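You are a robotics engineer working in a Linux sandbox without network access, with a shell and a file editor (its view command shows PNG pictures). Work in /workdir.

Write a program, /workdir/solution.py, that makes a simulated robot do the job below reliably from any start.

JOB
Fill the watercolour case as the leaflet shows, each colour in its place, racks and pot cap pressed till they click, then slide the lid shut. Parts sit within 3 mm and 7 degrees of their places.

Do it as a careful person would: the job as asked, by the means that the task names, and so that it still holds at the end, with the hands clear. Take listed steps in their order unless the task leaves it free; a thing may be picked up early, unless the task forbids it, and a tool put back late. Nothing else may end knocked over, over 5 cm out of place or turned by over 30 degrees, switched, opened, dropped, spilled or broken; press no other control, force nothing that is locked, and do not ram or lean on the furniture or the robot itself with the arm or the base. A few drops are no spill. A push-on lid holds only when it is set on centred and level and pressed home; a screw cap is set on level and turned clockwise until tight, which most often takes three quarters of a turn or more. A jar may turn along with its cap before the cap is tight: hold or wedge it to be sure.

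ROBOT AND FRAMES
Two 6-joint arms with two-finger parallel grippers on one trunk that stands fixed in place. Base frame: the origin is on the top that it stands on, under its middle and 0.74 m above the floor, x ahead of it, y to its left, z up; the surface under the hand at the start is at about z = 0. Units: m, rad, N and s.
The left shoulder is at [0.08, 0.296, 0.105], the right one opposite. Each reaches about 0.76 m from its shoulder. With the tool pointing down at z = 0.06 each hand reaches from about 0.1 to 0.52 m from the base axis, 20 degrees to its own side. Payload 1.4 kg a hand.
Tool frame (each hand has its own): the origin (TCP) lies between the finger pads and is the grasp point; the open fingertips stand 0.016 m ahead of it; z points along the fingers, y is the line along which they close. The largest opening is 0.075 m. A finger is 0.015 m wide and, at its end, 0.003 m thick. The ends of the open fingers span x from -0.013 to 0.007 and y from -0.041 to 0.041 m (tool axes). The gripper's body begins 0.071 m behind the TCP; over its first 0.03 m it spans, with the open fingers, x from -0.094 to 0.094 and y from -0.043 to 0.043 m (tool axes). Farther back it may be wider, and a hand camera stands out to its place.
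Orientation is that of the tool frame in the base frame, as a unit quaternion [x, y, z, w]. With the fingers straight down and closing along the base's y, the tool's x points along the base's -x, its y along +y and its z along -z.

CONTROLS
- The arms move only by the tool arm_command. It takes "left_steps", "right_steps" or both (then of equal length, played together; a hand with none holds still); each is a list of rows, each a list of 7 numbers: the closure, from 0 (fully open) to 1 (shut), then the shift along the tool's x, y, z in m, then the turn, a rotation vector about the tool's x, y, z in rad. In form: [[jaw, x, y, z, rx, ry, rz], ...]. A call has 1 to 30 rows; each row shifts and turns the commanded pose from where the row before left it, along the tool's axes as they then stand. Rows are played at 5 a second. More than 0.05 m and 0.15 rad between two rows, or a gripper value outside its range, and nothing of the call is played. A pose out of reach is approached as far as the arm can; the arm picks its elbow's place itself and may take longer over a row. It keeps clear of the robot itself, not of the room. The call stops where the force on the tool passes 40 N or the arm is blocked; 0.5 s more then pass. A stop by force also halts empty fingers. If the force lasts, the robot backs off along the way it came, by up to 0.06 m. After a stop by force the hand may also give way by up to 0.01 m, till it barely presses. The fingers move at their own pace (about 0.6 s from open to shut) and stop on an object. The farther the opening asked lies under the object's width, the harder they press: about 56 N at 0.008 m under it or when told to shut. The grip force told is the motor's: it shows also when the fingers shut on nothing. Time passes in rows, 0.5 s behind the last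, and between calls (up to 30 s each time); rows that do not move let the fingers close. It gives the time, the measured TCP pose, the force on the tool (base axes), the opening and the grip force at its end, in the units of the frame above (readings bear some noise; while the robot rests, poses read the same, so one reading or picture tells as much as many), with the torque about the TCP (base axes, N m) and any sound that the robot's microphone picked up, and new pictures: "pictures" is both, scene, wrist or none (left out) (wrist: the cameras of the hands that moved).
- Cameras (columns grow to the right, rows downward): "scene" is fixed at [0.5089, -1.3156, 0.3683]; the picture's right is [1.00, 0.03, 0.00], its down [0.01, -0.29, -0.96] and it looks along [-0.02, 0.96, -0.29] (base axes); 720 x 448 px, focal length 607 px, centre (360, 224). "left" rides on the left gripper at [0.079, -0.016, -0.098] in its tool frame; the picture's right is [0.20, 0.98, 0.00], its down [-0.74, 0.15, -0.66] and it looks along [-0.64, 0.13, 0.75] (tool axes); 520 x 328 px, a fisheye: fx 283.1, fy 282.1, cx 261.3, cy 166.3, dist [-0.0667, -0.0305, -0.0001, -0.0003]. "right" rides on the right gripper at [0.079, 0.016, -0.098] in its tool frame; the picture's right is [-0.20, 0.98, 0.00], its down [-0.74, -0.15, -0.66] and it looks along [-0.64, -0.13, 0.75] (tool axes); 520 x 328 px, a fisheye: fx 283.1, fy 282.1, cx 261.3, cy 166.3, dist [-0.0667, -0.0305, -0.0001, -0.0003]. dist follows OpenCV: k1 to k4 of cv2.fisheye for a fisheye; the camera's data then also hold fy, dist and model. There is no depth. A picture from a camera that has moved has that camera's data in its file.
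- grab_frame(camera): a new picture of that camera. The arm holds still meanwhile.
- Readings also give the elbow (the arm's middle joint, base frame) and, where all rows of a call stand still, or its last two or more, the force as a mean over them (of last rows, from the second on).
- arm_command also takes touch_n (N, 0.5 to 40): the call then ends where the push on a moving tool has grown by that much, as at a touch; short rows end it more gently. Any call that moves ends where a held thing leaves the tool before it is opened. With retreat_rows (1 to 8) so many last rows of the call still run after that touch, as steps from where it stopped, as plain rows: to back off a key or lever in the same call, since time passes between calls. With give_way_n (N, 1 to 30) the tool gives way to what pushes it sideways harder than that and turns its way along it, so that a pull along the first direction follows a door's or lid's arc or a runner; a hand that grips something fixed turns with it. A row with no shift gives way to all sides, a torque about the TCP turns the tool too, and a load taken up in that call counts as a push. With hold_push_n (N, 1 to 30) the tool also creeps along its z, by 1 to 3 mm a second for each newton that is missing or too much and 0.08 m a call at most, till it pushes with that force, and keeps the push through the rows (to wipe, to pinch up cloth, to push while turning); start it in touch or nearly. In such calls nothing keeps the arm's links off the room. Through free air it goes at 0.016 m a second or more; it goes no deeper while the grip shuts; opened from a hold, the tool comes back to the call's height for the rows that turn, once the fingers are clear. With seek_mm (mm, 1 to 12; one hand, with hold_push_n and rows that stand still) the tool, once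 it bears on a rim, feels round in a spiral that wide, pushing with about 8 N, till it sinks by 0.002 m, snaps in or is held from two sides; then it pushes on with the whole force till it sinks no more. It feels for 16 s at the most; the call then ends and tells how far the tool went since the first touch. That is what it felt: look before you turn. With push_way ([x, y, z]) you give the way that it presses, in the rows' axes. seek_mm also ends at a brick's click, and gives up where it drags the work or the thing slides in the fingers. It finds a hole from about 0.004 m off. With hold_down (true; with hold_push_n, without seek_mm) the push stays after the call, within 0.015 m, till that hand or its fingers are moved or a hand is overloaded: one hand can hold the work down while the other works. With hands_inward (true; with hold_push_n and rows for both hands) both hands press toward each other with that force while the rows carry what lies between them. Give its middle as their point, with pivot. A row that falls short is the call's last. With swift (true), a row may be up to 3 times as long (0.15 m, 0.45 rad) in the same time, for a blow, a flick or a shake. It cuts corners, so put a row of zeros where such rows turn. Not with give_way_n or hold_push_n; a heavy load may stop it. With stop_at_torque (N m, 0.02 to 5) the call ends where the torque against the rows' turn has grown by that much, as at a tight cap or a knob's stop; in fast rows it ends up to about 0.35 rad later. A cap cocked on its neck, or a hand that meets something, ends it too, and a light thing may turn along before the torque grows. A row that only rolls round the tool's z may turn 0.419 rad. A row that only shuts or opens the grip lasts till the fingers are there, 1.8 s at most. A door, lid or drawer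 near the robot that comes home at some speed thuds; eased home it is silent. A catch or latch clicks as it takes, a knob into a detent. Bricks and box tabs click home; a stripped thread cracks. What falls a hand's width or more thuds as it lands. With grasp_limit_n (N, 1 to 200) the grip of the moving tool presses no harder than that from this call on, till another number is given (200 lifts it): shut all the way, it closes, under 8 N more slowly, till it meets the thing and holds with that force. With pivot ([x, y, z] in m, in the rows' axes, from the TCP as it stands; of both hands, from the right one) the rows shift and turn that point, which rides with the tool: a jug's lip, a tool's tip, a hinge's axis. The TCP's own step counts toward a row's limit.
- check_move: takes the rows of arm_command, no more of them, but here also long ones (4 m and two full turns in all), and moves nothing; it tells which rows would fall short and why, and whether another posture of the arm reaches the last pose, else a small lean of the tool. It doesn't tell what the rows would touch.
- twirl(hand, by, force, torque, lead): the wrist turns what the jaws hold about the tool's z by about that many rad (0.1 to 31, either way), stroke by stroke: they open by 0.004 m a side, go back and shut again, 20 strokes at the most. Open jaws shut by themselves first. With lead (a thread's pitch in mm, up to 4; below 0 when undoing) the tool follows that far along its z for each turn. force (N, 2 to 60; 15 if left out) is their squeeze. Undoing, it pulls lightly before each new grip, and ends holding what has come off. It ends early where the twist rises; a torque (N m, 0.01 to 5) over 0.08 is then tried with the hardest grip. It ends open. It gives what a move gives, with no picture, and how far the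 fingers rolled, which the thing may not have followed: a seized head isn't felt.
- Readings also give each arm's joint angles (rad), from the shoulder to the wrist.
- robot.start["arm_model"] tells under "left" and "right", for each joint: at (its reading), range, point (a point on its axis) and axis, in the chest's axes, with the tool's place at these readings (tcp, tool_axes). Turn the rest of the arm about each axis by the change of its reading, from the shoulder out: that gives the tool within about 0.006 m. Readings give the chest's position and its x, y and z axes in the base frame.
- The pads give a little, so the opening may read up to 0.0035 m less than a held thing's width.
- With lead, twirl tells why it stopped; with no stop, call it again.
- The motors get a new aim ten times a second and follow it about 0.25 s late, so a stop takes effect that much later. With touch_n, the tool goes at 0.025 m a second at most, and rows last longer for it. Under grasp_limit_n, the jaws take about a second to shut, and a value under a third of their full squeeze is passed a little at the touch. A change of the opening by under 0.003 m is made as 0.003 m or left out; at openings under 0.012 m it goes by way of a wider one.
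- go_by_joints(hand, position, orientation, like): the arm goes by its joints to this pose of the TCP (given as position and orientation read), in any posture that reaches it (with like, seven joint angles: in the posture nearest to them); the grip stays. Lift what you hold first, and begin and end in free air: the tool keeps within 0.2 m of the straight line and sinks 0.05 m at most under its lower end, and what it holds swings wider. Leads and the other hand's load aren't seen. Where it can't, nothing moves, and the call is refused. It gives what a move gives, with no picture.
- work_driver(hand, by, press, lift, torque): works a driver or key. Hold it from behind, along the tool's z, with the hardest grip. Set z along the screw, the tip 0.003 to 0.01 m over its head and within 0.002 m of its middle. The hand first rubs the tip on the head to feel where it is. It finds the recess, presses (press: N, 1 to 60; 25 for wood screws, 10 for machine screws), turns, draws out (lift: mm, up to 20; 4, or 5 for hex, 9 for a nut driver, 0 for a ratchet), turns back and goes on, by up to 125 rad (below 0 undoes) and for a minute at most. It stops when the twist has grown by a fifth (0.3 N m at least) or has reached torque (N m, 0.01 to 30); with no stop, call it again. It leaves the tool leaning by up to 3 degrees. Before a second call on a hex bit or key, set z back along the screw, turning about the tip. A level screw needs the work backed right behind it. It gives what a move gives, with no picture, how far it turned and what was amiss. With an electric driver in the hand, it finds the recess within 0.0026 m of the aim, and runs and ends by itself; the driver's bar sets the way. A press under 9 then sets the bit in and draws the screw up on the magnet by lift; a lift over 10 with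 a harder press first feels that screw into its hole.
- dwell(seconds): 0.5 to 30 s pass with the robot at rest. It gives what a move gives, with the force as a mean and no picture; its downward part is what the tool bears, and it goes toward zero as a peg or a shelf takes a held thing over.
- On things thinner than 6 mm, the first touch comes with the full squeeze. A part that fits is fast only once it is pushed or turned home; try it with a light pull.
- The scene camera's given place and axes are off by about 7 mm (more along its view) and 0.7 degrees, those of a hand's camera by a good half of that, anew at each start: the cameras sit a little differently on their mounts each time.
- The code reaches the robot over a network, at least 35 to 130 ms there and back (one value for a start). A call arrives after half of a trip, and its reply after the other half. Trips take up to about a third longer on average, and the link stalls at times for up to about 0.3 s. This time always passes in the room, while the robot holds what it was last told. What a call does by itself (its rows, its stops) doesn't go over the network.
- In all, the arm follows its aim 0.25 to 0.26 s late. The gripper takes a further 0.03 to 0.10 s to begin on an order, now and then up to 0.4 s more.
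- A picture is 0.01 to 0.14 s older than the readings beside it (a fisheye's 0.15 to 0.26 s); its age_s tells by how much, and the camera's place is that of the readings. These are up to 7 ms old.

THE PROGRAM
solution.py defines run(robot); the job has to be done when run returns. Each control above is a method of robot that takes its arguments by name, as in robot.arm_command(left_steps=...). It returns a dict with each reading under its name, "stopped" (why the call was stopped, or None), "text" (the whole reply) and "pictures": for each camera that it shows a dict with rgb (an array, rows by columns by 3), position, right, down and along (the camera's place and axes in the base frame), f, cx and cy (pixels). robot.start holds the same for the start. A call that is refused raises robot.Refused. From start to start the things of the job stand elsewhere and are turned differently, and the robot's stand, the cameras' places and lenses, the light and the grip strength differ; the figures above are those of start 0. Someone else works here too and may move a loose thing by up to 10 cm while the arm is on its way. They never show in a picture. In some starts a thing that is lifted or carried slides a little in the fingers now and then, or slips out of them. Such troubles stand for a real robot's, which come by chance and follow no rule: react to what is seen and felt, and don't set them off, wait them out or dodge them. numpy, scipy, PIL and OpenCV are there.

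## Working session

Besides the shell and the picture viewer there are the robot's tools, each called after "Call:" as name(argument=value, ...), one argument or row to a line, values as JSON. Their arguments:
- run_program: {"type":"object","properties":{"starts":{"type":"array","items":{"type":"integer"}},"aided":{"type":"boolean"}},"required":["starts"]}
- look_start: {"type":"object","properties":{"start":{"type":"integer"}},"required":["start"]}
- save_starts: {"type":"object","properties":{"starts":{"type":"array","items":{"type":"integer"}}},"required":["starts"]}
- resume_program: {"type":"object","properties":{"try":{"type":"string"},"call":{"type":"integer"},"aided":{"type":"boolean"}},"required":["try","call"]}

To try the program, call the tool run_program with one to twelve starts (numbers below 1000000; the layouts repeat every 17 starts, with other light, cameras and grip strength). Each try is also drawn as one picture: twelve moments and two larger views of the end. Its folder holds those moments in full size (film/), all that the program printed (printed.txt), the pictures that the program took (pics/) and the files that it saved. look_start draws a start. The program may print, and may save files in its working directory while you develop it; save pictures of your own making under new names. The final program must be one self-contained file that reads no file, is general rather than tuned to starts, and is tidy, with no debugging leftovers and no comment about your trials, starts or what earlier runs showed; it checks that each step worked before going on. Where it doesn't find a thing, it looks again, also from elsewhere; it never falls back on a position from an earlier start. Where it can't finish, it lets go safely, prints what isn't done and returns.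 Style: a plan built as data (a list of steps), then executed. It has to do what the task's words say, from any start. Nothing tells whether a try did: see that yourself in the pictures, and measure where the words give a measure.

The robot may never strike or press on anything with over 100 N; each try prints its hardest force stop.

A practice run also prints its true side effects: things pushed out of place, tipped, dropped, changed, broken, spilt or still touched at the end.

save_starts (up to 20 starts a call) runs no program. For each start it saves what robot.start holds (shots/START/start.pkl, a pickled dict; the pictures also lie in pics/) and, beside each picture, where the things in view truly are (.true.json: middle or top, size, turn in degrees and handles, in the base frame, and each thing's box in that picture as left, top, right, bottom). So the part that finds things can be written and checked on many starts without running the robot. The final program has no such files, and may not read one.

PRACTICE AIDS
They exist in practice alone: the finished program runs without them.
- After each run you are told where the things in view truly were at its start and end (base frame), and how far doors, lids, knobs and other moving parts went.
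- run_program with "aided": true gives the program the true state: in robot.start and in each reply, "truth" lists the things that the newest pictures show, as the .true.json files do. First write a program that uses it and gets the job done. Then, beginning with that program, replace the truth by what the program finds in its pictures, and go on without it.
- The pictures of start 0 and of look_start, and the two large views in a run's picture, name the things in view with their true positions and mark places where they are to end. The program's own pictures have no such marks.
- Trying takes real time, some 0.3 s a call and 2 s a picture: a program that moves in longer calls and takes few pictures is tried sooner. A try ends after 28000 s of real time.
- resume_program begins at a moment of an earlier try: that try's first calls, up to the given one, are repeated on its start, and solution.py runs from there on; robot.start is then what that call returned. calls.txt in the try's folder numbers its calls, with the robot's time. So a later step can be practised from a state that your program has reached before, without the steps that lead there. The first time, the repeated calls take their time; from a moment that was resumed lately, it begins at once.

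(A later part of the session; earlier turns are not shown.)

```bash
cd /workdir && cat src/l_worker.py src/m_plan.py
```

```text
# ---------------------------------------------------------------- the steps of the job

NUDGE_HEIGHT = 0.030
# For a part in its seat: the least share of its edges that show, and how far beside and over the seat it may seem, in mm.
SEATED = {"pan": (0.4, 2, 3.2), "rack": (0.65, 1.5, 2.5), "well": (0.75, 1.6, 2.5), "pot": (0.5, 1.6, 2.5),
          "cap": (0.4, 2.2, 4), "brush": (0.3, 5, 8)}


@dataclass
class Step:
    name: str
    action: object          # the Worker's method that does the step
    kind: Kind = None
    way: object = None      # the Worker's method that leads the part in
    seat: tuple = None      # in the case, in mm
    rim: float = 0.0        # how far over the seat the edge lies that the part has to pass, in mm
    colour: str = None

    @property
    def T(self):
        return pose(MM * np.array(self.seat))


def entries(step):
    """The ways to lead a pan into its seat with one corner first, each as poses in the case, and their worth.

    The tilted part comes down beside its place till it touches, sweeps level till its low corner
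    meets the seat's corner, and sinks. The last pose is the one that the corner then has.
    """
    half, dip = step.kind.half, min(step.rim + 0.3, 3.8)
    ways, worths = [], []
    for x, y, offset in zip(*combinations((1, -1), (1, -1), (-7.5, -5, -2.5))):
        corner, side = half * (x, y, 0), unit(np.array([x, y, 0]))
        drop = 0.54 * MM * dip * np.cross(UP, corner / half ** 2)
        stations = ((offset, 22, 1), (offset, 4, 1), (offset, -dip - 2, 1), (2, -dip - 2, 1), (7, -dip - 3.5, 1),
                    (5.5, -dip - 5.5, 1), (1, -dip - 5, 0), (0, -dip, 1))
        ways.append([step.T @ pose(corner + MM * (a * side + (step.rim + z) * UP)) @ rot(lean * drop) @ pose(-corner)
                     for a, z, lean in stations])
        worths.append(-0.0008 * offset)
    return np.array(ways), np.array(worths)


class Worker(Handler):
    def __init__(self, robot):
        super().__init__(robot)
        self.done = {}      # by the name of each step that is done, the part that it seated
        self.due = 0        # how many clicks should have been heard
        self.misfits = []   # the steps whose part seemed to sit well and yet didn't click

    @property
    def clicks(self):
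        return sum(arm.clicks for arm in self.arms)

    def look_over(self, step):
        self.survey()

    def part_for(self, step):
        """The loose part that a step needs; a pan whose paint doesn't show will do till that is seen."""
        for last_look in (False, True):
            parts = [part for part in self.room.parts if part.kind is step.kind and part.seat is None and part.colour in (step.colour, None)]
            if parts:
                return min(parts, key=lambda part: norm(part.middle - self.room.case.middle) if part.colour == step.colour else 2 - part.score)
            if last_look:
                raise Trouble(f"the {step.name} was not found")
            self.search()

    def install(self, step):
        """Bring a part to its seat, by way of drags and regrasps where needed."""
        room = self.room
        self.press_home()
        for _ in range(12):
            part, seat, fitters = self.part_for(step), None, self.hands
            if part.colour == step.colour:
                if part.kind is LID_KIND:
                    fitters = self.make_room(room.boards[1].drags > 0 or remoteness(room, self.hands, LID_KIND, part.T) > AWKWARD)
                    if not fitters:
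                        raise Trouble("there is no room for the lid")
                elif step.name not in self.misfits and (seat := self.seat_under(part, step)) is not None:
                    return self.fix(part, seat)
                seat = room.case.T @ step.T
            move = first_move(room, self.hands, part, seat, fitters)
            if (move is None or awkward(room, part, move)) and self.bring_nearer(part):
                continue
            if move is None:
                room.phantoms.append((part.kind, part.middle))
                room.parts.remove(part)
                raise Trouble(f"the {step.name} is out of reach")
            note("==", step.name, move.arm.name, move.last, "cost %.1f r %.2f" % (move.cost, norm(part.middle - move.arm.root * (1, 1, 0))),
                 "tilt %.0f>%.0f" % (tilt_of(move.start @ move.grasp.T @ DOWN) / DEG, tilt_of(move.end @ move.grasp.shut @ DOWN) / DEG),
                 "w %.0f c %.1f" % (move.grasp.width / MM, move.grasp.cost))
            if not self.approach(part, move):
                continue
            self.take(part, move)
            if move.last:
                return self.insert(move.arm, step, inv(seat) @ move.end)
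            if move.grasp.by_rim:
                self.put_away(move.arm)
            else:
                self.put(part, move)
        raise Trouble(f"the {step.name} could not be brought home")

    def seat_under(self, part, step):
        """Of a step's equal seats, the one that a part is seen to sit in already; None if it lies elsewhere."""
        found = inv(self.room.case.T) @ part.T
        seat = min(step.T @ part.kind.symmetry, key=lambda seat: norm(between(seat, found)[3:]))
        off = between(seat, found)
        near = norm(off[:3]) < 0.008 and norm(off[3:]) < 0.5
        return seat if near and self.confirm(self.viewer(part.middle), part, seat, []) else None

    def fix(self, part, seat):
        part.seat = seat
        self.room.put_case(self.room.case.T)
        self.due += part.kind in CLICKING_KINDS
        return part

    def insert(self, arm, step, equal):
        """Lead a held part into its seat, turned by one of its symmetries."""
        room, part = self.room, arm.held
        step.way(self, arm, step, equal, self.go(arm, hover(room.case.T @ step.T @ equal @ inv(arm.hold))))
        views = [self.draw_back(arm)]
        if part.kind is LID_KIND:
            return part
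        if self.confirm(arm, part, step.T @ equal, views):
            return self.fix(part, step.T @ equal)
        room.parts.remove(part)
        raise Trouble(f"the {step.name} is not to be seen in its seat")

    def confirm(self, arm, part, seat, views):
        """Look from more and more sides till a part is seen to sit in a seat, nudging a round one; False if it doesn't sit."""
        least, beside, over = SEATED[part.kind.name]
        for nudges_left in (2, 1, 0):
            for _ in range(4 - len(views)):
                views += filter(None, [self.look_round(arm, part.middle, views)])
                score, off = self.seen_off(part.kind, seat, self.aligned(views))
                if len(views) > 1 and score > least and norm(off[:2]) < MM * beside and off[2] < MM * over:
                    return True
            if not (nudges_left and part.kind.round and score > 0.3 and 0.001 < norm(off[:2]) < 0.009 and self.nudge(arm, part, seat, off)):
                return False
            views = [self.room.look(arm)]

    def seen_off(self, kind, seat, views):
        """How well aligned views show a part's top about in a seat, and how far off it they show it."""
        wanted = self.room.case.T @ seat
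        rows, shifts, scores = [np.diag([0.3, 0.3, 0.1])], [np.zeros(3)], []
        for view in views:
            found = fit(view, kind.upper_wire, wanted, (0.003, 0.003, 0.0002, 0.005, 0.005, 0.03), (10, 7, 4, 3, 2),
                        paint_at(view, kind, wanted), hidden=self.room.behind_walls)
            if found.count >= 12:
                ray = apply(wanted, kind.middle + kind.half * UP) - view.eye
                rows.append(found.score * np.c_[np.eye(2), -ray[:2] / ray[2]])
                shifts.append(found.score * (found.T - wanted)[:2, 3])
                scores.append(found.score)
        off = np.linalg.lstsq(np.vstack(rows), np.concatenate(shifts), rcond=None)[0]
        note("SITS", kind.name, np.round(scores, 2).tolist(), off / MM, truth(kind.name, apply(seat, kind.middle) / MM))
        return np.mean(scores or 0), off

    def nudge(self, arm, part, seat, off):
        """Push a round part that leans out of its seat back in with the shut fingers; False if there is no room for them."""
        room, side, way = self.room, unit(off * (1, 1, 0)), norm(off[:2]) + 0.007
        point = apply(room.case.T, np.r_[seat[:2, 3], NUDGE_HEIGHT]) + (part.kind.half[0] + way) * side
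        tools = np.vstack(rot_z(heading(side) + np.pi / 2 + HALF_TURN)[:, None] @ rot_y(FROM_ABOVE * DEG) @ DOWN)
        tools = pose(point) @ tools @ pose(-fingertip(tools))
        costs = tool_costs(room, arm, tools, 0, room.boxes([part]))
        note("== nudge", off / MM, "cost %.1f" % costs.min())
        if not np.isfinite(costs.min()):
            return False
        arm.opening, start = 0, inv(room.case.T) @ tools[costs.argmin()]
        start = self.spot_case(self.go(arm, hover(room.case.T @ start))) @ start
        arm.glide(hover(start, 0.02), start, pace=0.008)
        arm.glide(pose(-way * side) @ start, pace=0.004)
        note("nudged", between(pose(-way * side) @ start, arm.tool), arm.force)
        arm.glide(start, hover(start), still=2)
        return True

    def seated_off(self, arm, step, equal, case):
        """By a picture, the nudge from a seat to the held part."""
        view = self.room.look(arm)
        self.spot_held(arm, view)
        with suppress(Trouble):
            case = self.spot_case(view, 0.003)
        off = between(np.eye(4), inv(case @ step.T) @ view.tool @ arm.hold @ inv(equal))
        note("OFF", off, arm.force, truth(step.kind.name, np.array(step.seat) + step.kind.middle / MM))
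        return off

    def corner_in(self, arm, step, equal, view):
        """Draw a rack's low corner over the floor till it catches in the corner of its shallow recess, and lay the rack flat."""
        y = -np.sign(step.seat[1])
        for attempt, x in enumerate((1, -1) * 3):
            self.spot_held(arm, view)
            case = self.spot_case(view)
            seat, corner = case @ step.T, step.kind.half * (x, y, 0)

            def lead(station, lean, *forces, **options):
                """Bring the corner to a station, in mm toward the recess's corner, with forces that way."""
                T = pose(corner + MM * np.multiply(station, (x, y, 1))) @ rot(lean * DEG * np.array([-8 * y, 4 * x, 0])) @ pose(-corner)
                arm.glide(seat @ T @ equal @ inv(arm.hold), point=apply(arm.hold @ inv(equal), corner),
                          forces=np.multiply(forces or [NO_FORCE], (x, y, 1)) @ seat[:3, :3].T, **options)

            lead((-5, -7, 24), 1, still=0)
            lead((-5, -7, 6), 1, still=0)
            lead((-5, -7, 0), 1, NO_FORCE, (0, 0, -1), pace=0.003)
            lead((1, -6, 0), 1, (0.85, 0, -1), pace=0.002, still=0)
            lead((1, 1, 0), 1, (0.85, 0.85, -1), pace=0.002)
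            lead((0.5, 0.5, 0), 0, (0.25, 0.25, -1.4), pace=0.004, still=2)
            if np.abs(self.seated_off(arm, step, equal, case)[:2]).max() < 0.0013 + 0.0004 * attempt:
                return self.let_go(arm, arm.grasp.width + 0.011)
            view = self.draw_back(arm)
        raise Trouble(f"the {step.name} would not go in")

    def tilt_in(self, arm, step, equal, view):
        """Lead a pan into its cell with one corner first."""
        room, part, tried = self.room, arm.held, np.zeros(12)
        for attempt in range(4):
            self.spot_held(arm, view)
            case = self.spot_case(view)
            ways, worths = entries(step)
            ways = case @ ways @ equal @ inv(arm.hold)
            load = np.c_[apply(arm.hold, part.kind.rim), np.zeros(len(part.kind.rim))]
            boxes = [box for box in room.boxes([part]) if (box[0][2, 3] + MM * box[2][2]) > MM * (step.seat[2] + step.rim + 1.5)]
            q = inverse(arm.root, ways)
            gaps = [room.clearance(arm, q[:, [0, 1, 2, -1]], arm.gap, None, boxes).min(1) + 0.002,
                    room.low_gap(placed(ways[:, :3], load), boxes).min(1) - 0.0015]
            gaps = np.where(arm.slack(q).min(1) > 0.01, np.min(gaps, 0), -1)
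            best = (np.minimum(gaps, 0.004) + 0.1 * gaps + 2 * np.minimum(gaps, 0) - (gaps < -0.002) + worths - 0.0015 * tried).argmax()
            note("ways", best, "%.1f" % (gaps[best] / MM))
            if gaps[best] < -0.002:
                break
            way = ways[best, :-1]
            tried[best - best % 3:][:3] += 1
            arm.glide(*way[:2], still=0)
            arm.glide(way[2], pace=0.006)
            arm.glide(*shift(z=between(way[2], arm.tool)[2] + 0.0003) @ way[3:5], pace=0.005)
            arm.glide(*way[5:], pace=0.008, still=2)
            off = self.seated_off(arm, step, equal, case)
            if norm(off[:2]) < (0.0035 if off[2] < 0.0025 else 0.002) and off[2] < 0.004 + 0.001 * attempt:
                return self.let_go(arm, arm.grasp.width + 0.011)
            view = self.draw_back(arm)
        raise Trouble(f"the {step.name} would not go in")

    def nudge_in(self, arm, step, equal, view):
        """Set a round part down a little beside its seat, where it tips in, and sweep it home with one finger."""
        room, opening = self.room, arm.grasp.width + 0.008
        self.spot_held(arm, view)
        case = self.spot_case(view)
        tool = case @ step.T @ equal @ arm.grasp.shut
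        bottom = tool @ arm.hold
        lowest = np.r_[bottom[:2, 3], apply(bottom, step.kind.rim)[:, 2].min()]
        down = pose(apply(case @ step.T, MM * step.rim * UP) - lowest) @ tool
        level_with = shift(z=apply(case, NUDGE_HEIGHT * UP)[2] - apply(down, TIP)[:, 2].min()) @ down
        aside, past = {WELL_KIND: (0.003, 0.0105), POT_KIND: (0.003, 0.0085), CAP_KIND: (0.0022, 0.0085)}[step.kind]
        sweeps = np.array([[pose(a * sign * tool[:3, 1]) @ T for a, T in ((-aside, down), (-aside, level_with), (past, level_with))]
                           for sign in (1, -1)])
        boxes = room.boxes([arm.held] + [part for part in room.parts if part.kind is HOLDERS.get(step.kind)])
        gaps = room.clearance(arm, inverse(arm.root, sweeps), opening, None, boxes).min(1)
        note("sweeps", gaps / MM)
        down, start, end = sweeps[gaps.argmax()]
        bias = 0.0018 * unit((down[:3, 3] - arm.root) * (1, 1, 0))     # the hand draws in as it bears down
        arm.glide(*(pose(MM * (z * UP + x * case[:3, 0])) @ down for x, z in ((-4, 32), (-3, 20))), pace=0.008, still=0)
        for attempt in range(4):
            arm.glide(pose(bias + 0.008 * UP) @ down, pose(bias - 0.003 * UP) @ down, pace=0.008, still=2)
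            miss = (apply(down, PAD) - apply(arm.tool, PAD)) * (1, 1, 0)
            note("down", between(down, arm.tool), miss / MM)
            if norm(miss) < 0.4 * aside + 0.0003 * (attempt + 1):
                break
            bias += 0.8 * miss
        self.let_go(arm, opening)
        note("open", truth(step.kind.name, np.array(step.seat) + step.kind.middle / MM))
        arm.glide(start, end, shift(z=0.003) @ level_with, pace=0.005)

    def lay_in(self, arm, step, equal, view):
        """Lower the brush past the end wall, line it up in its forks, push it up to that wall and lay it down."""
        forks = MM * np.array([[-69, 0, 0], [68, 0, 0]])
        self.spot_held(arm, view)
        seat = self.spot_case(view) @ step.T

        def tools(*stations):
            return [seat @ shift(MM * x, 0, MM * z) @ equal @ inv(arm.hold) for x, z in stations]

        arm.glide(*tools((10, 33), (10, 15)), still=2)
        for attempt in range(8):
            with suppress(Trouble):
                seat = self.spot_case(self.room.look(arm)) @ step.T
            arm.glide(*tools((6, 12), (3, 7), (0, 3)), pace=0.006, still=2)
            off = apply(inv(seat) @ arm.tool @ arm.hold @ inv(equal), forks) - forks
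            note("lay", off.ravel() / MM, truth("brush", step.seat), arm.force)
            if np.abs(off[:, 1]).max() < 0.0015 + 0.0002 * attempt:
                break
            arm.glide(shift(z=0.01) @ arm.tool, still=2)
        else:
            raise Trouble("the brush would not line up with its forks")
        arm.glide(*tools((-12, 3), (-11, 0)), pace=0.006)
        self.let_go(arm, arm.grasp.width + 0.008)

    def press(self, part):
        """Press on a seated part with the shut fingers, harder and harder, till it clicks."""
        room, options, clicks = self.room, [], self.clicks
        point = apply(part.T, MM * np.array([CELL_PITCH / 2 * (part.kind is RACK_KIND), 0, 0]))
        point[2] = room.support(point[None], 0.004)[0]
        for arm in self.hands:
            tools = pose(point) @ rot_z(heading(point - arm.root)) @ SLANTS
            tools = tools @ pose(-fingertip(tools))
            costs = tool_costs(room, arm, shift(z=0.003) @ tools, 0, room.furniture())
            options.append((costs.min() + 0.5 * (arm is not self.busy), arm, inv(room.case.T) @ tools[costs.argmin()]))
        _, arm, touch = min(options, key=lambda option: option[0])
        arm.opening = 0
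        touch = self.spot_case(self.go(arm, hover(room.case.T @ touch))) @ touch
        arm.glide(hover(touch, 0.012), shift(z=-0.001) @ touch)
        for force in (6, 12, 17, 22, 28):
            if self.clicks <= clicks:
                arm.push(-force * UP, pace=0.01, still=2)
                note("press", force, between(touch, arm.tool), arm.force, arm.reply.get("heard"))
        arm.push(NO_FORCE, pace=0.01)
        arm.glide(hover(touch), still=2)
        note("PRESSED", truth(part.kind.name, apply(part.seat, part.kind.middle) / MM))

    def press_home(self):
        """Press the racks and the cap, the nearest first, while a click is due; False if it doesn't come."""
        parts = [part for part in self.room.parts if part.kind in CLICKING_KINDS and part.seat is not None]
        for part in sorted(parts, key=lambda part: norm(part.middle - self.busy.tool[:3, 3])):
            if self.clicks < self.due:
                self.press(part)
        heard, self.due = self.clicks >= self.due, min(self.clicks, self.due)
        return heard

    def click(self, step):
        """Press the part that was put in last; without a click it has to be put in anew."""
        if not self.press_home():
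            name, part = self.done.popitem()
            part.seat = None
            self.misfits.append(name)
            raise Trouble("there was no click")

    def thread_in(self, arm, step, equal, view):
        """Feel one corner of the lid into its groove, swing the other in after it, and slide the lid half way."""
        room, lid = self.room, arm.held

        def tool_at(*station):
            return case @ lid_at(*station) @ inv(hold)

        def lead(*stations, forces=(NO_FORCE,), **options):
            """Lead the lid through stations with forces in the case's axes; gives where its corner is, as lid_at counts."""
            arm.glide(*(tool_at(*station) for station in stations), point=apply(hold, LID_CORNER), forces=forces @ case[:3, :3].T, **options)
            corner = apply(inv(case) @ arm.tool @ hold, LID_CORNER) / MM - GROOVE[0] * UP
            note("lead", np.array(stations[-1][:3]), corner, truth("lid"), arm.force)
            return corner

        for _ in range(4):
            self.spot_held(arm, view)
            case, hold = room.case.T, arm.hold @ inv(equal)
            arm.glide(hover(tool_at(20)), pace=0.025, still=2)
            case = self.spot_case(room.look(arm))
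            lead((116, LID[1], 22), pace=0.025, still=0)
            on_walls = lead((116, LID[1], 2, 0, 0, -2), forces=(NO_FORCE, -UP), pace=0.008, still=2)
            case = case @ shift(z=MM * (on_walls[2] + GROOVE[0] - CASE_HEIGHT))
            lead((116, LID[1], 18), (140, 56, 18, 8, 1))
            beside, bias = np.array([117, 60, 4.5, 8, 0.5]), np.zeros(5)
            for _ in range(4):
                miss = beside[:3] - lead(beside + bias + (4, -6, 6, 0, 0), beside + bias, pace=0.006)
                if np.abs(miss).max() < 1.2:
                    break
                bias[:3] += miss
            lead(bias + (117, 65, 4.5, 8, 0.5), forces=(NO_FORCE, (0, 1.5, 0)), pace=0.003)
            lead(bias + (117, 66, -2, 8, 0.5), forces=((0, 1.5, 0), (0, 1.5, -1.2)), pace=0.001)
            lead(bias + (117, 69, 0, 3, 0.5), forces=((0, 1.5, -1),), pace=0.002)
            lead(bias + (114, 69, 0, 0, 0.3), forces=((0, 1, -0.5),), pace=0.001)
            x, y, z = lead(bias + (104, 69, 0, -1, 0.3), forces=((0, 1, -0.5),), pace=0.001)
            if x < 112 and abs(z) < 3:
                stations = [(ahead, y - 1, z + 0.5) for ahead in range(80, -41, -20)]
                able = arm.slack(inverse(arm.root, np.array([hover(tool_at(*station)) for station in stations]))) > 0.03
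                x, y, z = lead(*stations[:max(1, np.cumprod(able).sum())], pace=0.01)
                rise = lead((x, y, z + 8), pace=0.004, still=2)[2] - lead((x, y, z - 2), pace=0.004, still=2)[2]
                note("RISE %.1f" % rise)
                if rise < 5:
                    lid.seat = lid_at(x) @ equal
                    return self.let_go(arm, arm.grasp.opening)
            lead((140, y - 2, z + 1), pace=0.008)
            view = self.draw_back(arm)
        raise Trouble("the lid would not enter its grooves")

    def spot_lid(self, lid):
        """By a picture, the lid's pose in the case, which it may have pushed along."""
        room = self.room
        view = self.look_round(self.busy, lid.middle, []) or room.look(self.busy)

        def filled_case(eye, up):
            return np.vstack([case_wire(eye)] + [part.seated_wire(eye) for part in room.parts if part.kind in (WELL_KIND, CAP_KIND)])

        case, found = (fit(view, wire, sweep(view, wire, T, (0.14, 0.012), 4, 0.1), CASE_DOUBT, (6, 4, 2.5))
                       for T, wire in ((room.case.T, filled_case), (lid.T, lid_wire)))
        seen = inv(case.T) @ found.T
        note("LID", between(LID_SHUT, seen), truth("lid"), "%.2f %.2f" % (case.score, found.score))
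        if min(case.score, found.score) < 0.48 or abs(seen[1, 3]) > 0.005 or seen[0, 3] < LID_SHUT[0, 3] - 0.007:
            raise Trouble("the lid is not to be seen in its grooves")
        lid.seat = shift(seen[0, 3] - LID_SHUT[0, 3]) @ LID_SHUT @ rot_z(np.round(yaw_of(seen) / np.pi) * np.pi)
        room.put_case(case.T)

    def shut(self, step):
        """Slide the lid along its grooves till a picture shows it home."""
        room = self.room
        lid = next(part for part in room.parts if part.kind is LID_KIND)
        for attempt in range(5):
            self.spot_lid(lid)
            short = lid.seat[0, 3] - LID_SHUT[0, 3]
            if short < 0.0005 * attempt:
                return lid
            path = shift(-np.linspace(0, short + 0.008, 3 + int(short / 0.012))) @ lid.seat
            lid.T = self.slide(lid, room.case.T @ path, 1.5)
            self.busy.glide(hover(self.busy.tool, 0.015), hover(self.busy.tool))
        raise Trouble("the lid would not shut")

    def tidy(self, step):
        """Slide the lid's board back to where it stood, if it was drawn up."""
        board = self.room.boards[1]
        while board.drags and np.abs(between(board.T, self.home) / (0.022, 0.022, 1, 1, 1, 0.25)).max() > 1:
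            if board.drags > 9:
                raise Trouble("the board could not be put back")
            self.move_board(board, slide(board.T, self.home))

    def rest(self, step):
        for arm in sorted(self.hands, key=lambda arm: arm is not self.busy):
            self.room.travel(arm, self.room.parked(arm))

    def give_up(self):
        """Put down what is held, if need be on what lies under it, and take the hands away."""
        with suppress(Exception):
            self.recover(everywhere=False)
        for arm in self.hands:
            if arm.held is not None:
                points = apply(arm.tool @ arm.hold, arm.held.kind.rim)
                with suppress(Exception):
                    arm.glide(shift(z=(self.room.support(points, 0) - points[:, 2]).max()) @ arm.tool, still=2)
                with suppress(Exception):
                    self.let_go(arm, arm.grasp.opening)
                    self.draw_back(arm)
        with suppress(Exception):
            self.rest(None)


# ---------------------------------------------------------------- the job, in the leaflet's order

PLAN = [
    Step("look over the bench", Worker.look_over),
    Step("warm rack", Worker.install, RACK_KIND, Worker.corner_in, (*RACK_SEATS[0], 11), 2),
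    Step("click the warm rack", Worker.click),
    Step("cool rack", Worker.install, RACK_KIND, Worker.corner_in, (*RACK_SEATS[1], 11), 2),
    Step("click the cool rack", Worker.click),
    *(Step(f"{colour} pan", Worker.install, PAN_KIND, Worker.tilt_in,
           (RACK_SEATS[k // 5][0] + CELL_PITCH * (k % 5 - 2), RACK_SEATS[k // 5][1], 14), 7, colour)
      for k, colour in enumerate(PAINTS)),
    Step("inner well", Worker.install, WELL_KIND, Worker.nudge_in, (*WELL_SEATS[0], 12.4), 6),
    Step("outer well", Worker.install, WELL_KIND, Worker.nudge_in, (*WELL_SEATS[1], 12.4), 6),
    Step("pot", Worker.install, POT_KIND, Worker.nudge_in, (*POT_SEAT, 12.4), 6),
    Step("pot cap", Worker.install, CAP_KIND, Worker.nudge_in, (*POT_SEAT, 30.4), 6),
    Step("click the pot cap", Worker.click),
    Step("brush", Worker.install, BRUSH_KIND, Worker.lay_in, (-41.3, 0, 31), 4),
    Step("lid", Worker.install, LID_KIND, Worker.thread_in, (CASE_LENGTH + LID[0], 0, CASE_HEIGHT)),
    Step("shut the lid", Worker.shut),
    Step("put the board back", Worker.tidy),
    Step("take the hands away", Worker.rest),
]
TRIES = 12


def work(worker):
    """Do the first step that isn't done, over and over, till none is left or one has failed too often."""
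    failures, troubled = Counter(), False
    while (steps := [step for step in PLAN if step.name not in worker.done]) and failures[steps[0].name] < TRIES:
        step = steps[0]
        try:
            if troubled:
                worker.recover(everywhere=failures[step.name] % 3 == 2)
            note("STEP", step.name, None if troubled else checkpoint(worker, "s%d" % PLAN.index(step)))
            worker.done[step.name], troubled = step.action(worker, step), False
        except Exception as trouble:
            note("EXC", "" if isinstance(trouble, Trouble) else traceback.format_exc(limit=-3))
            print(f"{step.name}: {trouble}")
            note("TROUBLE", step.name, trouble, checkpoint(worker, "t%d" % sum(failures.values())))
            failures[step.name] += 1
            troubled = True
    return steps


def run(robot):
    worker = Worker(robot)
    left = work(worker)
    if left:
        worker.give_up()
    print("Not done: " + ", ".join(step.name for step in left) if left else "The case is filled and shut.")
```

```bash
cd /workdir && cat src/c_scene.py src/d_arm.py; cat dl.py; ls runs/079_start239 | head -30; head -30 runs/079_start239/calls.txt | cut -c1-200
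```

```text
# ---------------------------------------------------------------- large things by their colour
# The bench frame lies about mid-way along the leaflet's foot, with x pointing to the wall behind it.

BOARD_PLACES = [shift(-0.185, 0.3), shift(-0.185, -0.3)]


def grey_gain(rgb, usable):
    """Gains that make the commonest greyish colour of a picture, the table's, neutral."""
    pixels = cv2.blur(rgb.astype(np.float32), (3, 3))[usable] + 4
    pixels = pixels[(pixels.min(1) > 45) & (pixels.max(1) < 235)]
    chroma = np.log(pixels[:, ::2] / pixels[:, 1:2])
    middle = np.array([-0.05, -0.03])
    for width in (0.2, 0.12, 0.06, 0.06):
        middle = np.average(chroma, 0, np.exp(-0.5 * (norm(chroma - middle) / width) ** 2) + 1e-9)
    return np.exp([-middle[0], 0, -middle[1]])


def worth(view, points):
    """From 0 to 1, how good a look a view has at points."""
    rays = view.eye - points
    return view.sees(view.project(points)) * ramp(norm(rays), 0.6, 0.25) * ramp(unit(rays)[..., 2], 0.4, 0.95) ** 2


def best_place(score_of, T, xs, ys, degrees):
    """Of the shifts and turns of T, the pose that scores best, and its score."""
    poses = T @ flat(*combinations(xs, ys, np.multiply(degrees, DEG)))
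    scores = np.concatenate([score_of(poses[first:first + 4000]) for first in range(0, len(poses), 4000)])
    return poses[scores.argmax()], scores.max()


def around(reach, step):
    return np.linspace(-reach, reach, 2 * int(np.ceil(reach / step - 1e-6)) + 1)


def sweep(view, wire_of, T, reach, turn, size):
    """Of the level shifts up to reach, lengthwise and across, and the turns up to turn degrees of a thing this size, the one on most edges."""
    wire = wire_of(apply(inv(T), view.eye), T[2, :3])
    wire = wire[::1 + len(wire) // 200]
    ahead, behind_it = (view.project(apply(T, wire[:, :3] + way * wire[:, 3:6])) for way in (1e-4, -1e-4))
    across = 2 * unit(ahead - behind_it)[:, ::-1] * (1, -1)
    sign, base = (wire[:, 6] == BRIGHT) * 1.0 - (wire[:, 6] == DARK), level(T, T[2, 3])

    def contrast(poses):
        pixels = view.project(apply(poses @ inv(base) @ T, wire[:, :3]))
        rise = sample(view.tone, pixels + across) - sample(view.tone, pixels - across)
        rise = np.where(sign, sign * rise.mean(-1), norm(rise) / np.sqrt(3)).clip(0)
        return np.where(view.sees(pixels), rise / (rise + 0.6), 0.2).sum(-1)

    best, _ = best_place(contrast, base, *(around(far, 0.0012) for far in np.broadcast_to(reach, 2)), around(turn, 0.0015 / size / DEG))
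    return best @ inv(base) @ T


def quad_marks(corners):
    """Points inside and just outside a flat four-cornered thing, with weights that tell them apart."""
    a, b, _, d = corners
    marks = np.linspace(0.08, 0.92, 6)
    spots = [(u, v, 1 / 36) for u in marks for v in marks]
    spots += [(*p, -1 / 24) for m in marks for e in (-0.1, 1.1) for p in ((m, e), (e, m))]
    return MM * np.array([a + u * (b - a) + v * (d - a) for u, v, _ in spots]), np.array(spots)[:, 2]


def find_bench(view):
    """The bench's pose from the scene camera, by the white leaflet and the two blue boards before it."""
    grey = view.tone.mean(2)
    paper = cv2.morphologyEx(grey, cv2.MORPH_CLOSE, np.ones((15, 15), np.uint8))
    paper = ramp(paper, *np.percentile(grey, (70, 98))) * ramp(cv2.blur(paper - grey, (21, 21)), -0.6, 0.6)
    blue = ramp(-warmth(view.tone), 0.12, 0.3)
    paper, blue = (cv2.GaussianBlur(np.float32(image) - 0.3, (0, 0), 2.5) for image in (paper, blue))
    patterns = [(paper, np.eye(4), *quad_marks(leaflet_corners()))]
    patterns += [(blue, place, *quad_marks(rectangle(*BOARD_SIZE, BOARD_HEIGHT))) for place in BOARD_PLACES]

    def match(poses):
        total = 0
        for image, place, points, weights in patterns:
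            pixels = view.project(apply(poses @ place, points))
            total = total + (sample(image, pixels) * view.sees(pixels)) @ weights
        return total

    T, _ = best_place(match, shift(0.5), around(0.39, 0.03), around(0.69, 0.03), around(90, 5))
    T, score = best_place(match, T, around(0.03, 0.005), around(0.03, 0.005), around(4, 1))
    return T if score > 0.7 else None


def find_leaflet(views, T):
    """The leaflet's pose, from its white border in close pictures; None if that doesn't show."""
    corners = leaflet_corners()
    wire = loop(corners, BRIGHT, 14)
    inward = 0.004 * np.cross(unit(np.cross(corners[1] - corners[0], corners[3] - corners[0])), wire[:, 3:6])

    def contrast(poses):
        total = 0
        for view in views:
            inner, outer = (view.project(apply(poses, wire[:, :3] + way)) for way in (inward, -inward))
            white, beside = sample(view.tone, inner), sample(view.tone, outer)
            rise = ramp(white.min(-1) - beside.max(-1), 0.3, 1.5) * ramp(np.abs(warmth(beside)), 0.3, 0.2)
            total = total + (rise * view.sees(inner) * view.sees(outer)).sum(-1)
        return total

    T, _ = best_place(contrast, T, around(0.06, 0.004), 0, around(7, 1))
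    T, _ = best_place(contrast, T, 0, around(0.18, 0.003), 0)
    T, score = best_place(contrast, T, around(0.004, 0.002), around(0.004, 0.002), around(1, 0.5))
    return T if score > 40 else None


MAP_CORNER = np.array([-0.7, -0.7])


def colour_map(views, mask_of, bench, height, step):
    """A plan of the bench at a height: how much each spot shows a colour, from 0 to 1."""
    x, y = np.meshgrid(np.arange(MAP_CORNER[0], 0.1, step), np.arange(MAP_CORNER[1], 0.7, step))
    points = apply(bench, np.dstack([x, y, 0 * x + height]))
    weights = [worth(view, points) ** 2 for view in views]
    marked = sum(weight * mask_of(sample(view.tone, view.project(points))) for view, weight in zip(views, weights))
    return np.float32(marked / (sum(weights) + 3e-4))


def find_box(views, bench, kind, T, reach, turn):
    """About where the case or a board stands, by its colour, up to reach and turn degrees from T; None if nowhere."""
    step = 0.005
    marked = colour_map(views, lambda tone: ramp(kind.warmth * warmth(tone), 0.12, 0.32), bench, kind.half[2], step)
    points, weights = quad_marks(rectangle(*kind.half[:2] / MM, 0))

    def match(poses):
        return sample(marked, (apply(inv(bench) @ poses, points)[..., :2] - MAP_CORNER) / step) @ weights

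    T, _ = best_place(match, T, around(reach, 0.015), around(reach, 0.015), around(turn, 7.5))
    T, score = best_place(match, T, around(0.015, 0.003), around(0.015, 0.003), around(6, 1.5))
    note("find_box", kind.name, "%.2f" % score)
    return T if score > 0.25 else None


def red_streaks(views, bench):
    """The level poses of long, thin, red patches."""
    def red(tone):
        return ramp(np.log(tone[..., 0] / tone[..., 1:].max(-1)), 0.12, 0.25) * ramp(tone[..., 1] / tone[..., 2], 1.12, 1.06)

    step = 0.002
    marked = cv2.morphologyEx(np.uint8(colour_map(views, red, bench, 0.016, step) > 0.4), cv2.MORPH_CLOSE, np.ones((3, 3)))
    for patch in cv2.findContours(marked, cv2.RETR_EXTERNAL, cv2.CHAIN_APPROX_SIMPLE)[0]:
        middle, sides, degrees = cv2.minAreaRect(patch)
        if step * max(sides) > 0.08 > 2 * step * min(sides):
            yield bench @ flat(*MAP_CORNER + step * np.array(middle), (degrees + 90 * (sides[0] < sides[1])) * DEG)


# ---------------------------------------------------------------- one arm

FULL_GAP = 0.075
PAD = np.array([0.00075, 0, 0.0125])    # the point of the pads that takes a part, in the tool frame
PLAY = 0.001 * np.array([3.5, 1, 0.5, 2.5, 3.5, 2])      # a link trails its motor by this much
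STIFFNESS = np.array([80, 80, 80, 10, 10, 10])           # of the motors, in N m per rad
OFFSETS, SAG, MOUNT, ROOT = slice(0, 6), slice(6, 9), slice(9, 15), slice(15, 18)
ERROR_DOUBT = np.array([0.03] + [0.05] * 5 + [0.03] * 3 + [0.004] * 3 + [0.012] * 3 + [0.002] * 3)
MIDWAY = posture(0.34, 0.12, 0)     # here the readings miss the tool's place by little, however they miss its turn


def levers(q):
    """How far out the hand hangs from the shoulder, the elbow and the wrist, in the joints' places."""
    slope = q[..., 1] + q[..., 2] - np.pi / 2
    wrist = -0.13 * np.sin(slope + q[..., 3] - np.pi / 2)
    elbow = wrist + FOREARM[0] * np.cos(slope) + FOREARM[1] * np.sin(slope)
    return np.stack([elbow + UPPER_ARM * np.sin(q[..., 1]), elbow, wrist], -1)


class Arm:
    """An arm with what is known of its errors. Joint angles are the links' true ones unless named motor or aim."""

    def __init__(self, robot, name):
        self.robot, self.name, self.side = robot, name, 1 if name == "left" else -1
        points = robot.start["arm_model"][name]["point"]
        self.root = np.round(robot.start["chest position"], 2) * (1, 1, 0) + (*points[0][:2], robot.start["chest position"][2])
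        self.nominal_root, self.errors = self.root, np.zeros(len(ERROR_DOUBT))
        self.motor, self.way = None, np.zeros(6)
        self.clicks = 0                 # of parts that it heard click home, less those that it heard pop out
        self.read(robot.start)
        self.nominal_mount = inv(forward(self.root, self.motor)) @ View(robot.start["pictures"][name]).T
        self.aim, self.synced = self.motor.copy(), False
        self.rub, self.stops = np.ones(6), np.full(6, 2)    # each joint's friction over the usual, and from how many stops
        self.opening = self.gap
        self.held = self.hold = None    # the part in the fingers, and its pose in the tool frame
        self.grasp = None               # how it was taken
        self.gain = np.ones(3)          # the camera's white balance
        self.probe = View(robot.start["pictures"][name])    # to try out what a picture would show
        self.probe.T = self.mount
        self.probe.blocked |= self.probe.cover([np.vstack(finger_hulls(gap)[:4]) for gap in (0, FULL_GAP)] + finger_hulls(0)[4:], 4)
        self.probe.blocked[:12] = self.probe.blocked[-12:] = True

    def read(self, reply):
        j, s = reply[self.name + "_joint angles"], self.side
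        motor = np.array([-s * j[0], j[1], j[3], j[4], s * (j[5] - np.pi / 2), s * j[6]])
        position = forward(self.nominal_root, motor)[:3, 3]
        J = jacobian(self.nominal_root, motor, position)[:3]
        motor += J.T @ np.linalg.solve(J @ J.T + 0.02 * np.eye(3), reply[self.name + "_position"] - position)
        if self.motor is not None:
            self.way = np.clip(self.way + (motor - self.motor) / np.maximum(PLAY, 0.002), -1, 1)
        self.motor, self.gap = motor, reply[self.name + "_finger_gap"]
        self.listen(reply)

    def listen(self, reply):
        heard = reply.get("heard") or ""
        self.clicks += heard.count("snap") - heard.count("pop")
        return reply

    def bend(self, q):
        """True minus motor angles, without the play."""
        bend = np.zeros(np.shape(q)) + self.errors[OFFSETS]
        bend[..., 1:4] += self.errors[SAG] * levers(q)
        return bend

    def correct(self, step):
        """Add a step to the errors, and place the arm's root to suit them."""
        self.errors = self.errors + step
        read, bent = forward(self.root, np.array([MIDWAY, MIDWAY + self.bend(MIDWAY)]))[:, :3, 3]
        self.root = self.nominal_root + read - bent + self.errors[ROOT]

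    def joints(self, motor, way):
        return motor + self.bend(motor) - PLAY * way

    @property
    def q(self):
        return self.joints(self.motor, self.way)

    @property
    def tool(self):
        return forward(self.root, self.q)

    @property
    def mount(self):
        return nudge(self.nominal_mount, self.errors[MOUNT])

    @property
    def load(self):
        """Balls round what is held, in the tool frame."""
        return None if self.held is None else placed(self.hold, self.held.kind.balls)

    @property
    def empty(self):
        """Whether the fingers have shut farther than what they took would let them."""
        return self.gap < max(self.grasp.width - 0.005, 0.001)

    def friction(self, q):
        """How far a moving motor trails its aim."""
        shoulder, _, wrist = np.abs(levers(q))
        return 0.001 * self.rub * (7, np.clip(66 * shoulder - 2, 8, 30), 18, 13 + 35 * wrist, 13, 14)

    def strain(self, q, point, force):
        """How far the motors must be aimed past their angles for a point of the tool to exert a force."""
        return jacobian(self.root, q, apply(forward(self.root, q), point))[:3].T @ force / STIFFNESS

    def give(self, way):
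        """How far the pads give way to a newton along a way."""
        return self.strain(self.q, PAD, way) ** 2 @ STIFFNESS

    def droop(self, q):
        """How far the weight of the arm and of what it holds takes the motors past their aim."""
        load = 0 if self.held is None else self.strain(q, self.hold[:3, 3], self.held.kind.weight * UP)
        return np.r_[0, levers(q) * (0.014, 0.005, 0.02), 0, 0] - load

    def lag(self):
        """How far the motors trail their aim, in units of their friction."""
        return (self.aim + self.droop(self.q) - self.motor) / self.friction(self.q)

    def slack(self, q):
        """How far the motors stay from their limits at these angles; -1 where there are none."""
        motor = q - self.bend(q)
        return np.nan_to_num(np.minimum(motor - JOINT_LOW, JOINT_HIGH - motor).min(-1), nan=-1)

    def self_gap(self, q, gap):
        """How clear of the robot itself the hand is for the controller, which goes by the motors' angles."""
        upper, _, tool = arm_balls(self.nominal_root, q - self.bend(q))
        hand = placed(tool, hand_balls(self.side, gap))
        foot = (box_distance(hand[..., :3] - self.nominal_root * (1, 1, 0), -FOOT, FOOT) - hand[..., 3]).min(-1)
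        return np.min([foot, ball_gap(hand, upper[..., 2:, :]), ball_gap(hand, MAST_BALLS[:10])], 0)

    def balls(self):
        upper, fore, tool = arm_balls(self.root, self.q)
        return np.vstack([upper, fore, placed(tool, hand_balls(self.side, self.gap))])

    def outline(self, q):
        """Fewer and larger balls round the arm at some angles."""
        upper, fore, tool = arm_balls(self.root, q)
        return np.vstack([upper, fore, placed(tool, HAND_OUTLINE)])

    def reach(self, tools):
        """The angles for poses of the tool, which are leant outward about the pads where the elbow or the wrist needs it."""
        pads = apply(tools, PAD)
        axes = np.cross(unit((pads - self.root) * (1, 1, 0)), UP)
        q = inverse(self.root, pose(pads) @ rot(np.multiply.outer(np.arange(0, 0.25, 0.005), axes)) @ pose(-pads) @ tools)
        motor = q - self.bend(q)
        able = (motor[..., 2] > JOINT_LOW[2] + 0.13) * (1 + (motor[..., 3] < JOINT_HIGH[3] - 0.05))
        if not able.any(0).all():
            raise Trouble(f"the {self.name} arm can't reach")
        return np.take_along_axis(q, able.argmax(0)[None, ..., None], 0)[0]

    def sync(self):
        """Tell the controller the motors' aim anew, since steps add up with small errors; failing that, where they stand."""
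        stand, s = self.motor, self.side
        if stand[2] < JOINT_LOW[2]:
            stand = self.reach(self.tool[None])[0] - self.bend(stand)
        for aim in np.clip([self.aim] * self.synced + [stand], JOINT_LOW + 0.01, JOINT_HIGH - 0.01):
            T = forward(self.nominal_root, aim)
            with suppress(self.robot.Refused):
                self.read(self.robot.go_by_joints(
                    hand=self.name, position=T[:3, 3].tolist(), orientation=Rotation.from_matrix(T[:3, :3]).as_quat().tolist(),
                    like=np.r_[-s * aim[0], aim[1], 0, aim[2], aim[3], s * aim[4] + np.pi / 2, s * aim[5]].tolist()))
                self.aim, self.synced = aim, True
                return
        self.aim, self.synced = self.motor.copy(), False

    def play(self, aims, pace=0.04, still=0, **options):
        """Lead the motors' aim through a list of angles, by at most pace metres a row."""
        path = [self.aim]
        for aim in np.clip(np.reshape(aims, (-1, 6)), JOINT_LOW, JOINT_HIGH):
            poses = forward(self.root, np.linspace(path[-1], aim, 9))
            steps = between(poses[:-1], poses[1:])
            count = 8 * max(norm(steps[:, :3]).max() / pace, norm(steps[:, 3:]).max() / min(0.135, 5 * pace))
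            path += list(np.linspace(path[-1], aim, int(count) + 2)[1:])
        path += path[-1:] * still
        for first in range(1, len(path), 30):
            aims = np.array([self.aim] + path[first:first + 30])
            poses = forward(self.root, aims)
            steps = inv(poses[:-1]) @ poses[1:]
            rows = np.c_[np.full(len(steps), np.clip(1 - self.opening / FULL_GAP, 0, 1)), steps[:, :3, 3], rotvec(steps)]
            reply = self.robot.arm_command(**{self.name + "_steps": rows.tolist()}, **options)
            self.read(reply)
            self.aim, short = aims[-1], "out of reach" in reply["text"]
            touched = reply["stopped"] or "leant on" in reply["text"] and "it leant on something"
            if (touched or np.abs(self.aim - self.motor).max() > 0.35
                    or short and norm(between(poses[-1], forward(self.root, self.motor))[:3]) > 0.03):
                self.aim, self.synced = self.motor.copy(), False
                raise Trouble(f"the {self.name} arm was held up: {touched}") if touched else Shortfall(f"the {self.name} arm fell short")
            if short:
                self.sync()

    def follow(self, path, pace=0.04, still=1, forces=(0 * UP,), point=PAD, **options):
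        """Lead the links through a list of angles, aiming ahead by the friction, the play and the forces to bear on with."""
        aims, last, play, run = [], self.q, self.way, np.zeros(6)
        lead = np.clip(self.lag(), -0.7, 0.7)
        shares = np.linspace(0, len(forces) - 1, len(path) + 1)[1:]
        for q, force in zip(path, np.transpose([np.interp(shares, range(len(forces)), f) for f in np.transpose(forces)])):
            step = np.where(np.abs(q - last) > 0.002, q - last, 0)
            last, run = last + step, np.where(run * step < 0, 0, run) + step
            lead, play = (np.where(step, np.sign(step), old) for old in (lead, play))
            aims.append(q - self.bend(q - self.bend(q)) + PLAY * play + self.friction(q) * lead - self.droop(q)
                        + self.strain(q, point, force))
        calm = int(10 * ramp(last[2], 0.9, 0.55)) * (still > 1)     # a stretched arm is slow to come to rest
        self.play(aims, pace, still + calm, **options)
        if still and not np.any(forces) and self.tool[2, 3] > 0.07:
            self.stops = self.stops + (np.abs(run) > 0.035)
            self.rub = self.rub * (1 + (np.abs(run) > 0.035) * np.clip(lead * self.lag() - 1, -0.7, 0.7) / self.stops)

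    def glide(self, *targets, pace=0.012, **options):
        """Lead the tool along straight lines through poses."""
        poses = [self.tool]
        for T in targets:
            start, step = poses[-1], between(poses[-1], T)
            shares = np.linspace(0, 1, 2 + int(max(norm(step[:3]), 0.15 * norm(step[3:])) / max(0.9 * pace, 0.005)))
            poses += [nudge(start, share * step) for share in shares[1:]]
        self.follow(self.reach(np.array(poses[1:])), pace, **options)

    def miss(self, T):
        """Where the pads are, from where they would be at a pose and in its axes."""
        return apply(inv(T) @ self.tool, PAD) - PAD

    def settle(self, T, allowed):
        """Make up, joint by joint, for what the friction has left of the way to a pose; False if the pads stay too far off."""
        for _ in range(3):
            if np.all(np.abs(self.miss(T)) < allowed) or np.abs(self.lag()).max() > 3.5:
                break
            step = self.reach(T[None])[0] - self.q
            way = np.sign(step) * (np.abs(step) > 0.0015)
            stuck = np.maximum(0.7 - way * self.lag(), 0) * self.friction(self.q) + (1 - way * self.way) * PLAY
            self.play([self.aim + step + way * stuck], 0.012, still=2)
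            note("settle", self.miss(T) / MM, np.round(step * 1000), np.round(self.lag(), 1))
        return np.all(np.abs(self.miss(T)) < allowed)

    def push(self, force, point=PAD, **options):
        """Aim the motors so that a point of the tool bears on what it touches with a force."""
        strain = self.strain(self.q, point, force)
        self.play([self.motor - self.droop(self.q) + strain + np.clip(strain, -self.friction(self.q), self.friction(self.q))], **options)

    def grip(self, opening, **options):
        self.opening = opening
        self.play([], still=2, **options)

    def look(self, bodies):
        """A picture, in which the balls bodies stand in the way."""
        view = View(self.listen(self.robot.grab_frame(camera=self.name))["pictures"][self.name])
        view.arm, view.motor, view.way, view.gap, view.bodies = self, self.motor, self.way, self.gap, bodies
        self.locate(view)
        self.mask(view)
        return view

    def locate(self, view):
        view.tool = forward(self.root, self.joints(view.motor, view.way))
        view.T = view.tool @ self.mount

    def mask(self, view):
        view.balance(self.gain)
        fingers = view.cover([apply(view.tool, hull) for hull in finger_hulls(view.gap)], 3)
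        view.blocked = view.off_lens | fingers | view.cover_balls(view.bodies)
# load a checkpoint offline
from vw import *
import lib,types
def loadck(run,name):
    class U(pickle.Unpickler):
        def persistent_load(s,n): return None if n=='SPY' else getattr(lib,n)
    w=U(open(rundir(run)+'/ck_%s.pkl'%name,'rb')).load()[1]
    if w.room and not hasattr(w.room,'carried'): w.room.carried=[Part(k,np.eye(4)) for k in KINDS]
    for a in w.arms:
        if not hasattr(a,'nominal_root'): a.nominal_root=a.root
    return w
def mm(x): return '[%.1f %.1f %.1f | %.1f %.1f %.1f]'%(*(x[:3]/MM),*(x[3:]/DEG))
lib.note=lambda *a:print(*[mm(x) if isinstance(x,np.ndarray) and x.shape==(6,) else x for x in a])
calls.txt
ck_s0.pkl
ck_s1.pkl
ck_s10.pkl
ck_s11.pkl
ck_s12.pkl
ck_s13.pkl
ck_s14.pkl
ck_s15.pkl
ck_s16.pkl
ck_s2.pkl
ck_s3.pkl
ck_s4.pkl
ck_s5.pkl
ck_s6.pkl
ck_s7.pkl
ck_s8.pkl
ck_s9.pkl
ck_t0.pkl
ck_t1.pkl
ck_t10.pkl
ck_t11.pkl
ck_t12.pkl
ck_t13.pkl
ck_t14.pkl
ck_t15.pkl
ck_t16.pkl
ck_t2.pkl
ck_t3.pkl
ck_t4.pkl
1 0.1 s grab_frame
2 0.9 s go_by_joints
3 1.7 s go_by_joints
4 3.0 s go_by_joints
5 7.4 s arm_command
6 7.5 s grab_frame
7 8.4 s go_by_joints
8 9.2 s go_by_joints
9 10.4 s go_by_joints
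10 11.5 s arm_command
11 11.6 s grab_frame
12 12.5 s go_by_joints
13 13.3 s go_by_joints
14 14.5 s go_by_joints
15 15.7 s arm_command
16 15.8 s grab_frame
17 16.6 s go_by_joints
18 17.6 s go_by_joints
19 18.9 s go_by_joints
20 20.1 s arm_command
21 20.2 s grab_frame
22 21.1 s go_by_joints
23 21.8 s go_by_joints
24 23.2 s go_by_joints
25 27.8 s arm_command
26 29.1 s go_by_joints
27 32.6 s arm_command
28 32.7 s grab_frame
29 33.5 s go_by_joints
30 35.9 s arm_command
```

```bash
cd /workdir && sed -n 1,120p src/k_handler.py
```

```text
# ---------------------------------------------------------------- handling things on the bench

GRIP_FORCES = {"pan": 56, "rack": 56, "well": 20, "pot": 20, "cap": 20, "brush": 25, "lid": 56, "case": 56, "board": 56}
HELD_DOUBT = np.diag([0.001, 0.0007, 0.0005, 0.01, 0.015, 0.01]) ** 2
SLIP_DOUBT = np.diag([0.0025, 0.001, 0.004, 0.02, 0.15, 0.02]) ** 2
CASE_DOUBT = (0.003, 0.003, 0.003, 0.01, 0.01, 0.02)
NO_FORCE = np.zeros(3)


def close_fit(view, kind, wire, T, doubt, reaches, **options):
    """A fit in one close picture."""
    noise = depth_noise(view, kind, T)
    found = fit(view, wire, T, doubt + noise, reaches, paint_at(view, kind, T), **options)
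    found.T = nudge(T, doubt @ np.linalg.solve(doubt + noise, between(T, found.T)))
    return found


def openness(view, kind, T, hidden):
    """From 0 to 1, how much the upper end of an upright hollow part looks open; None if too little of it shows."""
    mouth, shade = ring(kind.mouth, 2 * kind.half[2] / MM, BRIGHT, count=64) * (1, 1, 1, -1, -1, -1, 1), 1
    if kind is CAP_KIND:    # in a shallow mouth only the far wall shows, darker than the floor
        toward = unit(apply(inv(T), view.eye) * (1, 1, 0))
        mouth = mouth[mouth[:, :3] @ toward < -0.4 * MM * kind.mouth]
        inward = apply(T, mouth[:, :3]) + MM * np.arange(20)[:, None, None] * (T[:3, :3] @ toward)
        tones = np.median(sample(view.tone, view.project(inward)).sum(2), 1)
        shade = ramp(np.median(tones[11:]) / tones[1:7].min(), 1, 1.5)
    found = fit(view, lambda eye, up: mouth, T, [0.0003] * 3 + [0.005] * 3, (2,), hidden=hidden)
    return shade * found.score if found.count > 0.75 * len(mouth) else None


def way_up(view, kind, T, hidden):
    """The pose of a hollow part that stands on one end, overturned if a picture shows that it is the other end."""
    seen = openness(view, kind, T if T[2, 2] > 0 else T @ kind.overturn, hidden)
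    open_above = (T[2, 2] > 0) != (kind is CAP_KIND)
    note("  mouth", seen, open_above)
    return T @ kind.overturn if seen is not None and (seen < 0.33 if open_above else seen > 0.55) else T


class Handler:
    """Finds, takes, puts down and drags things, with one arm at a time while the other is parked."""

    def __init__(self, robot):
        self.robot, self.arms = robot, [Arm(robot, "left"), Arm(robot, "right")]
        self.room, self.busy = None, self.arms[0]
        self.hands = []     # the arms that are near enough to the bench to be of use
        self.home = None    # where the board with the lid stood

    def use(self, arm):
        if self.busy is not arm:
            self.room.travel(self.busy, self.room.parked(self.busy))
            self.busy = arm

    def go(self, arm, tool):
        """Travel to a pose of the tool and take a picture there."""
        self.use(arm)
        self.room.travel(arm, arm.reach(tool[None])[0], still=2)
        return self.room.look(arm)

    def draw_back(self, arm):
        arm.glide(hover(arm.tool, 0.015), hover(arm.tool), still=2)
        return self.room.look(arm)

    def look_round(self, arm, point, views):
        """A picture of a point from another side than the views have it from; None if the arm has no such pose."""
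        room = self.room
        tools = pose(point) @ rot_z(heading(point - arm.root)) @ SLANTS @ shift(z=-0.085)
        rays = unit(apply(tools, arm.mount[:3, 3]) - point)
        apart = np.min([np.full(len(rays), 0.5)] + [norm(rays - unit(view.eye - point)) for view in views], 0)
        q = inverse(arm.root, tools)
        able = (arm.slack(q) > 0.05) & (rays[:, 2] > 0.6)
        able[able] = room.clearance(arm, q[able], arm.gap) > 0.012
        worths = apart + 0.8 * rays[:, 2] - 0.06 * np.abs(q - arm.q).max(1) - 0.4 * room.behind_walls(point + 0.15 * rays, point + 0.003 * UP)
        return self.go(arm, tools[able][worths[able].argmax()]) if able.any() else None

    def aligned(self, views):
        """Views of the case, shifted so that they agree on its place."""
        views = [copy(view) for view in views]
        for view, case in zip(views, [self.spot_case(view, 0.014) for view in views]):
            view.T = self.room.case.T @ inv(case) @ view.T
        return views

    def viewer(self, point):
        """The arm that is best placed to look at a point."""
        return min(self.hands, key=lambda arm: abs(norm(point - arm.root) - 0.3) - 0.15 * (arm is self.busy))

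    def look_closely(self, points):
        """Views of each of some points from two sides."""
        views = []
        for point in points:
            arm, own = self.viewer(point), []
            for _ in range(2):
                own += filter(None, [self.look_round(arm, point, own)])
            views += own
        return views

    def survey(self):
        """Find the bench with the scene camera, then all that is on it with the hands' cameras."""
        view = View(self.robot.grab_frame(camera="scene")["pictures"]["scene"])
        view.balance(grey_gain(view.rgb, ~view.blocked))
        view.blocked |= view.cover_balls(np.vstack([arm.balls() for arm in self.arms] + [MAST_BALLS]))
        for arm in self.arms:
            arm.sync()
        bench = find_bench(view)
        if bench is None:
            for arm in self.arms:
                arm.follow([moved(arm, arm.q, 0.06 * UP)])
            raise Trouble("the leaflet and the boards were not found")
        room = self.room = Room(self.arms, bench)
        points = bench_points(room)

        def away(arm):
            return norm(arm.root[:2] - apply(bench, (-0.25, 0, 0))[:2])

        main, second = sorted(self.arms, key=away)
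        self.busy, hands = second, [main, second][:1 + (away(second) < 0.6)]
        self.use(main)
        views = scan(room, main, points, 5, (0, FULL_GAP, 0.03))
        if second in hands:
```

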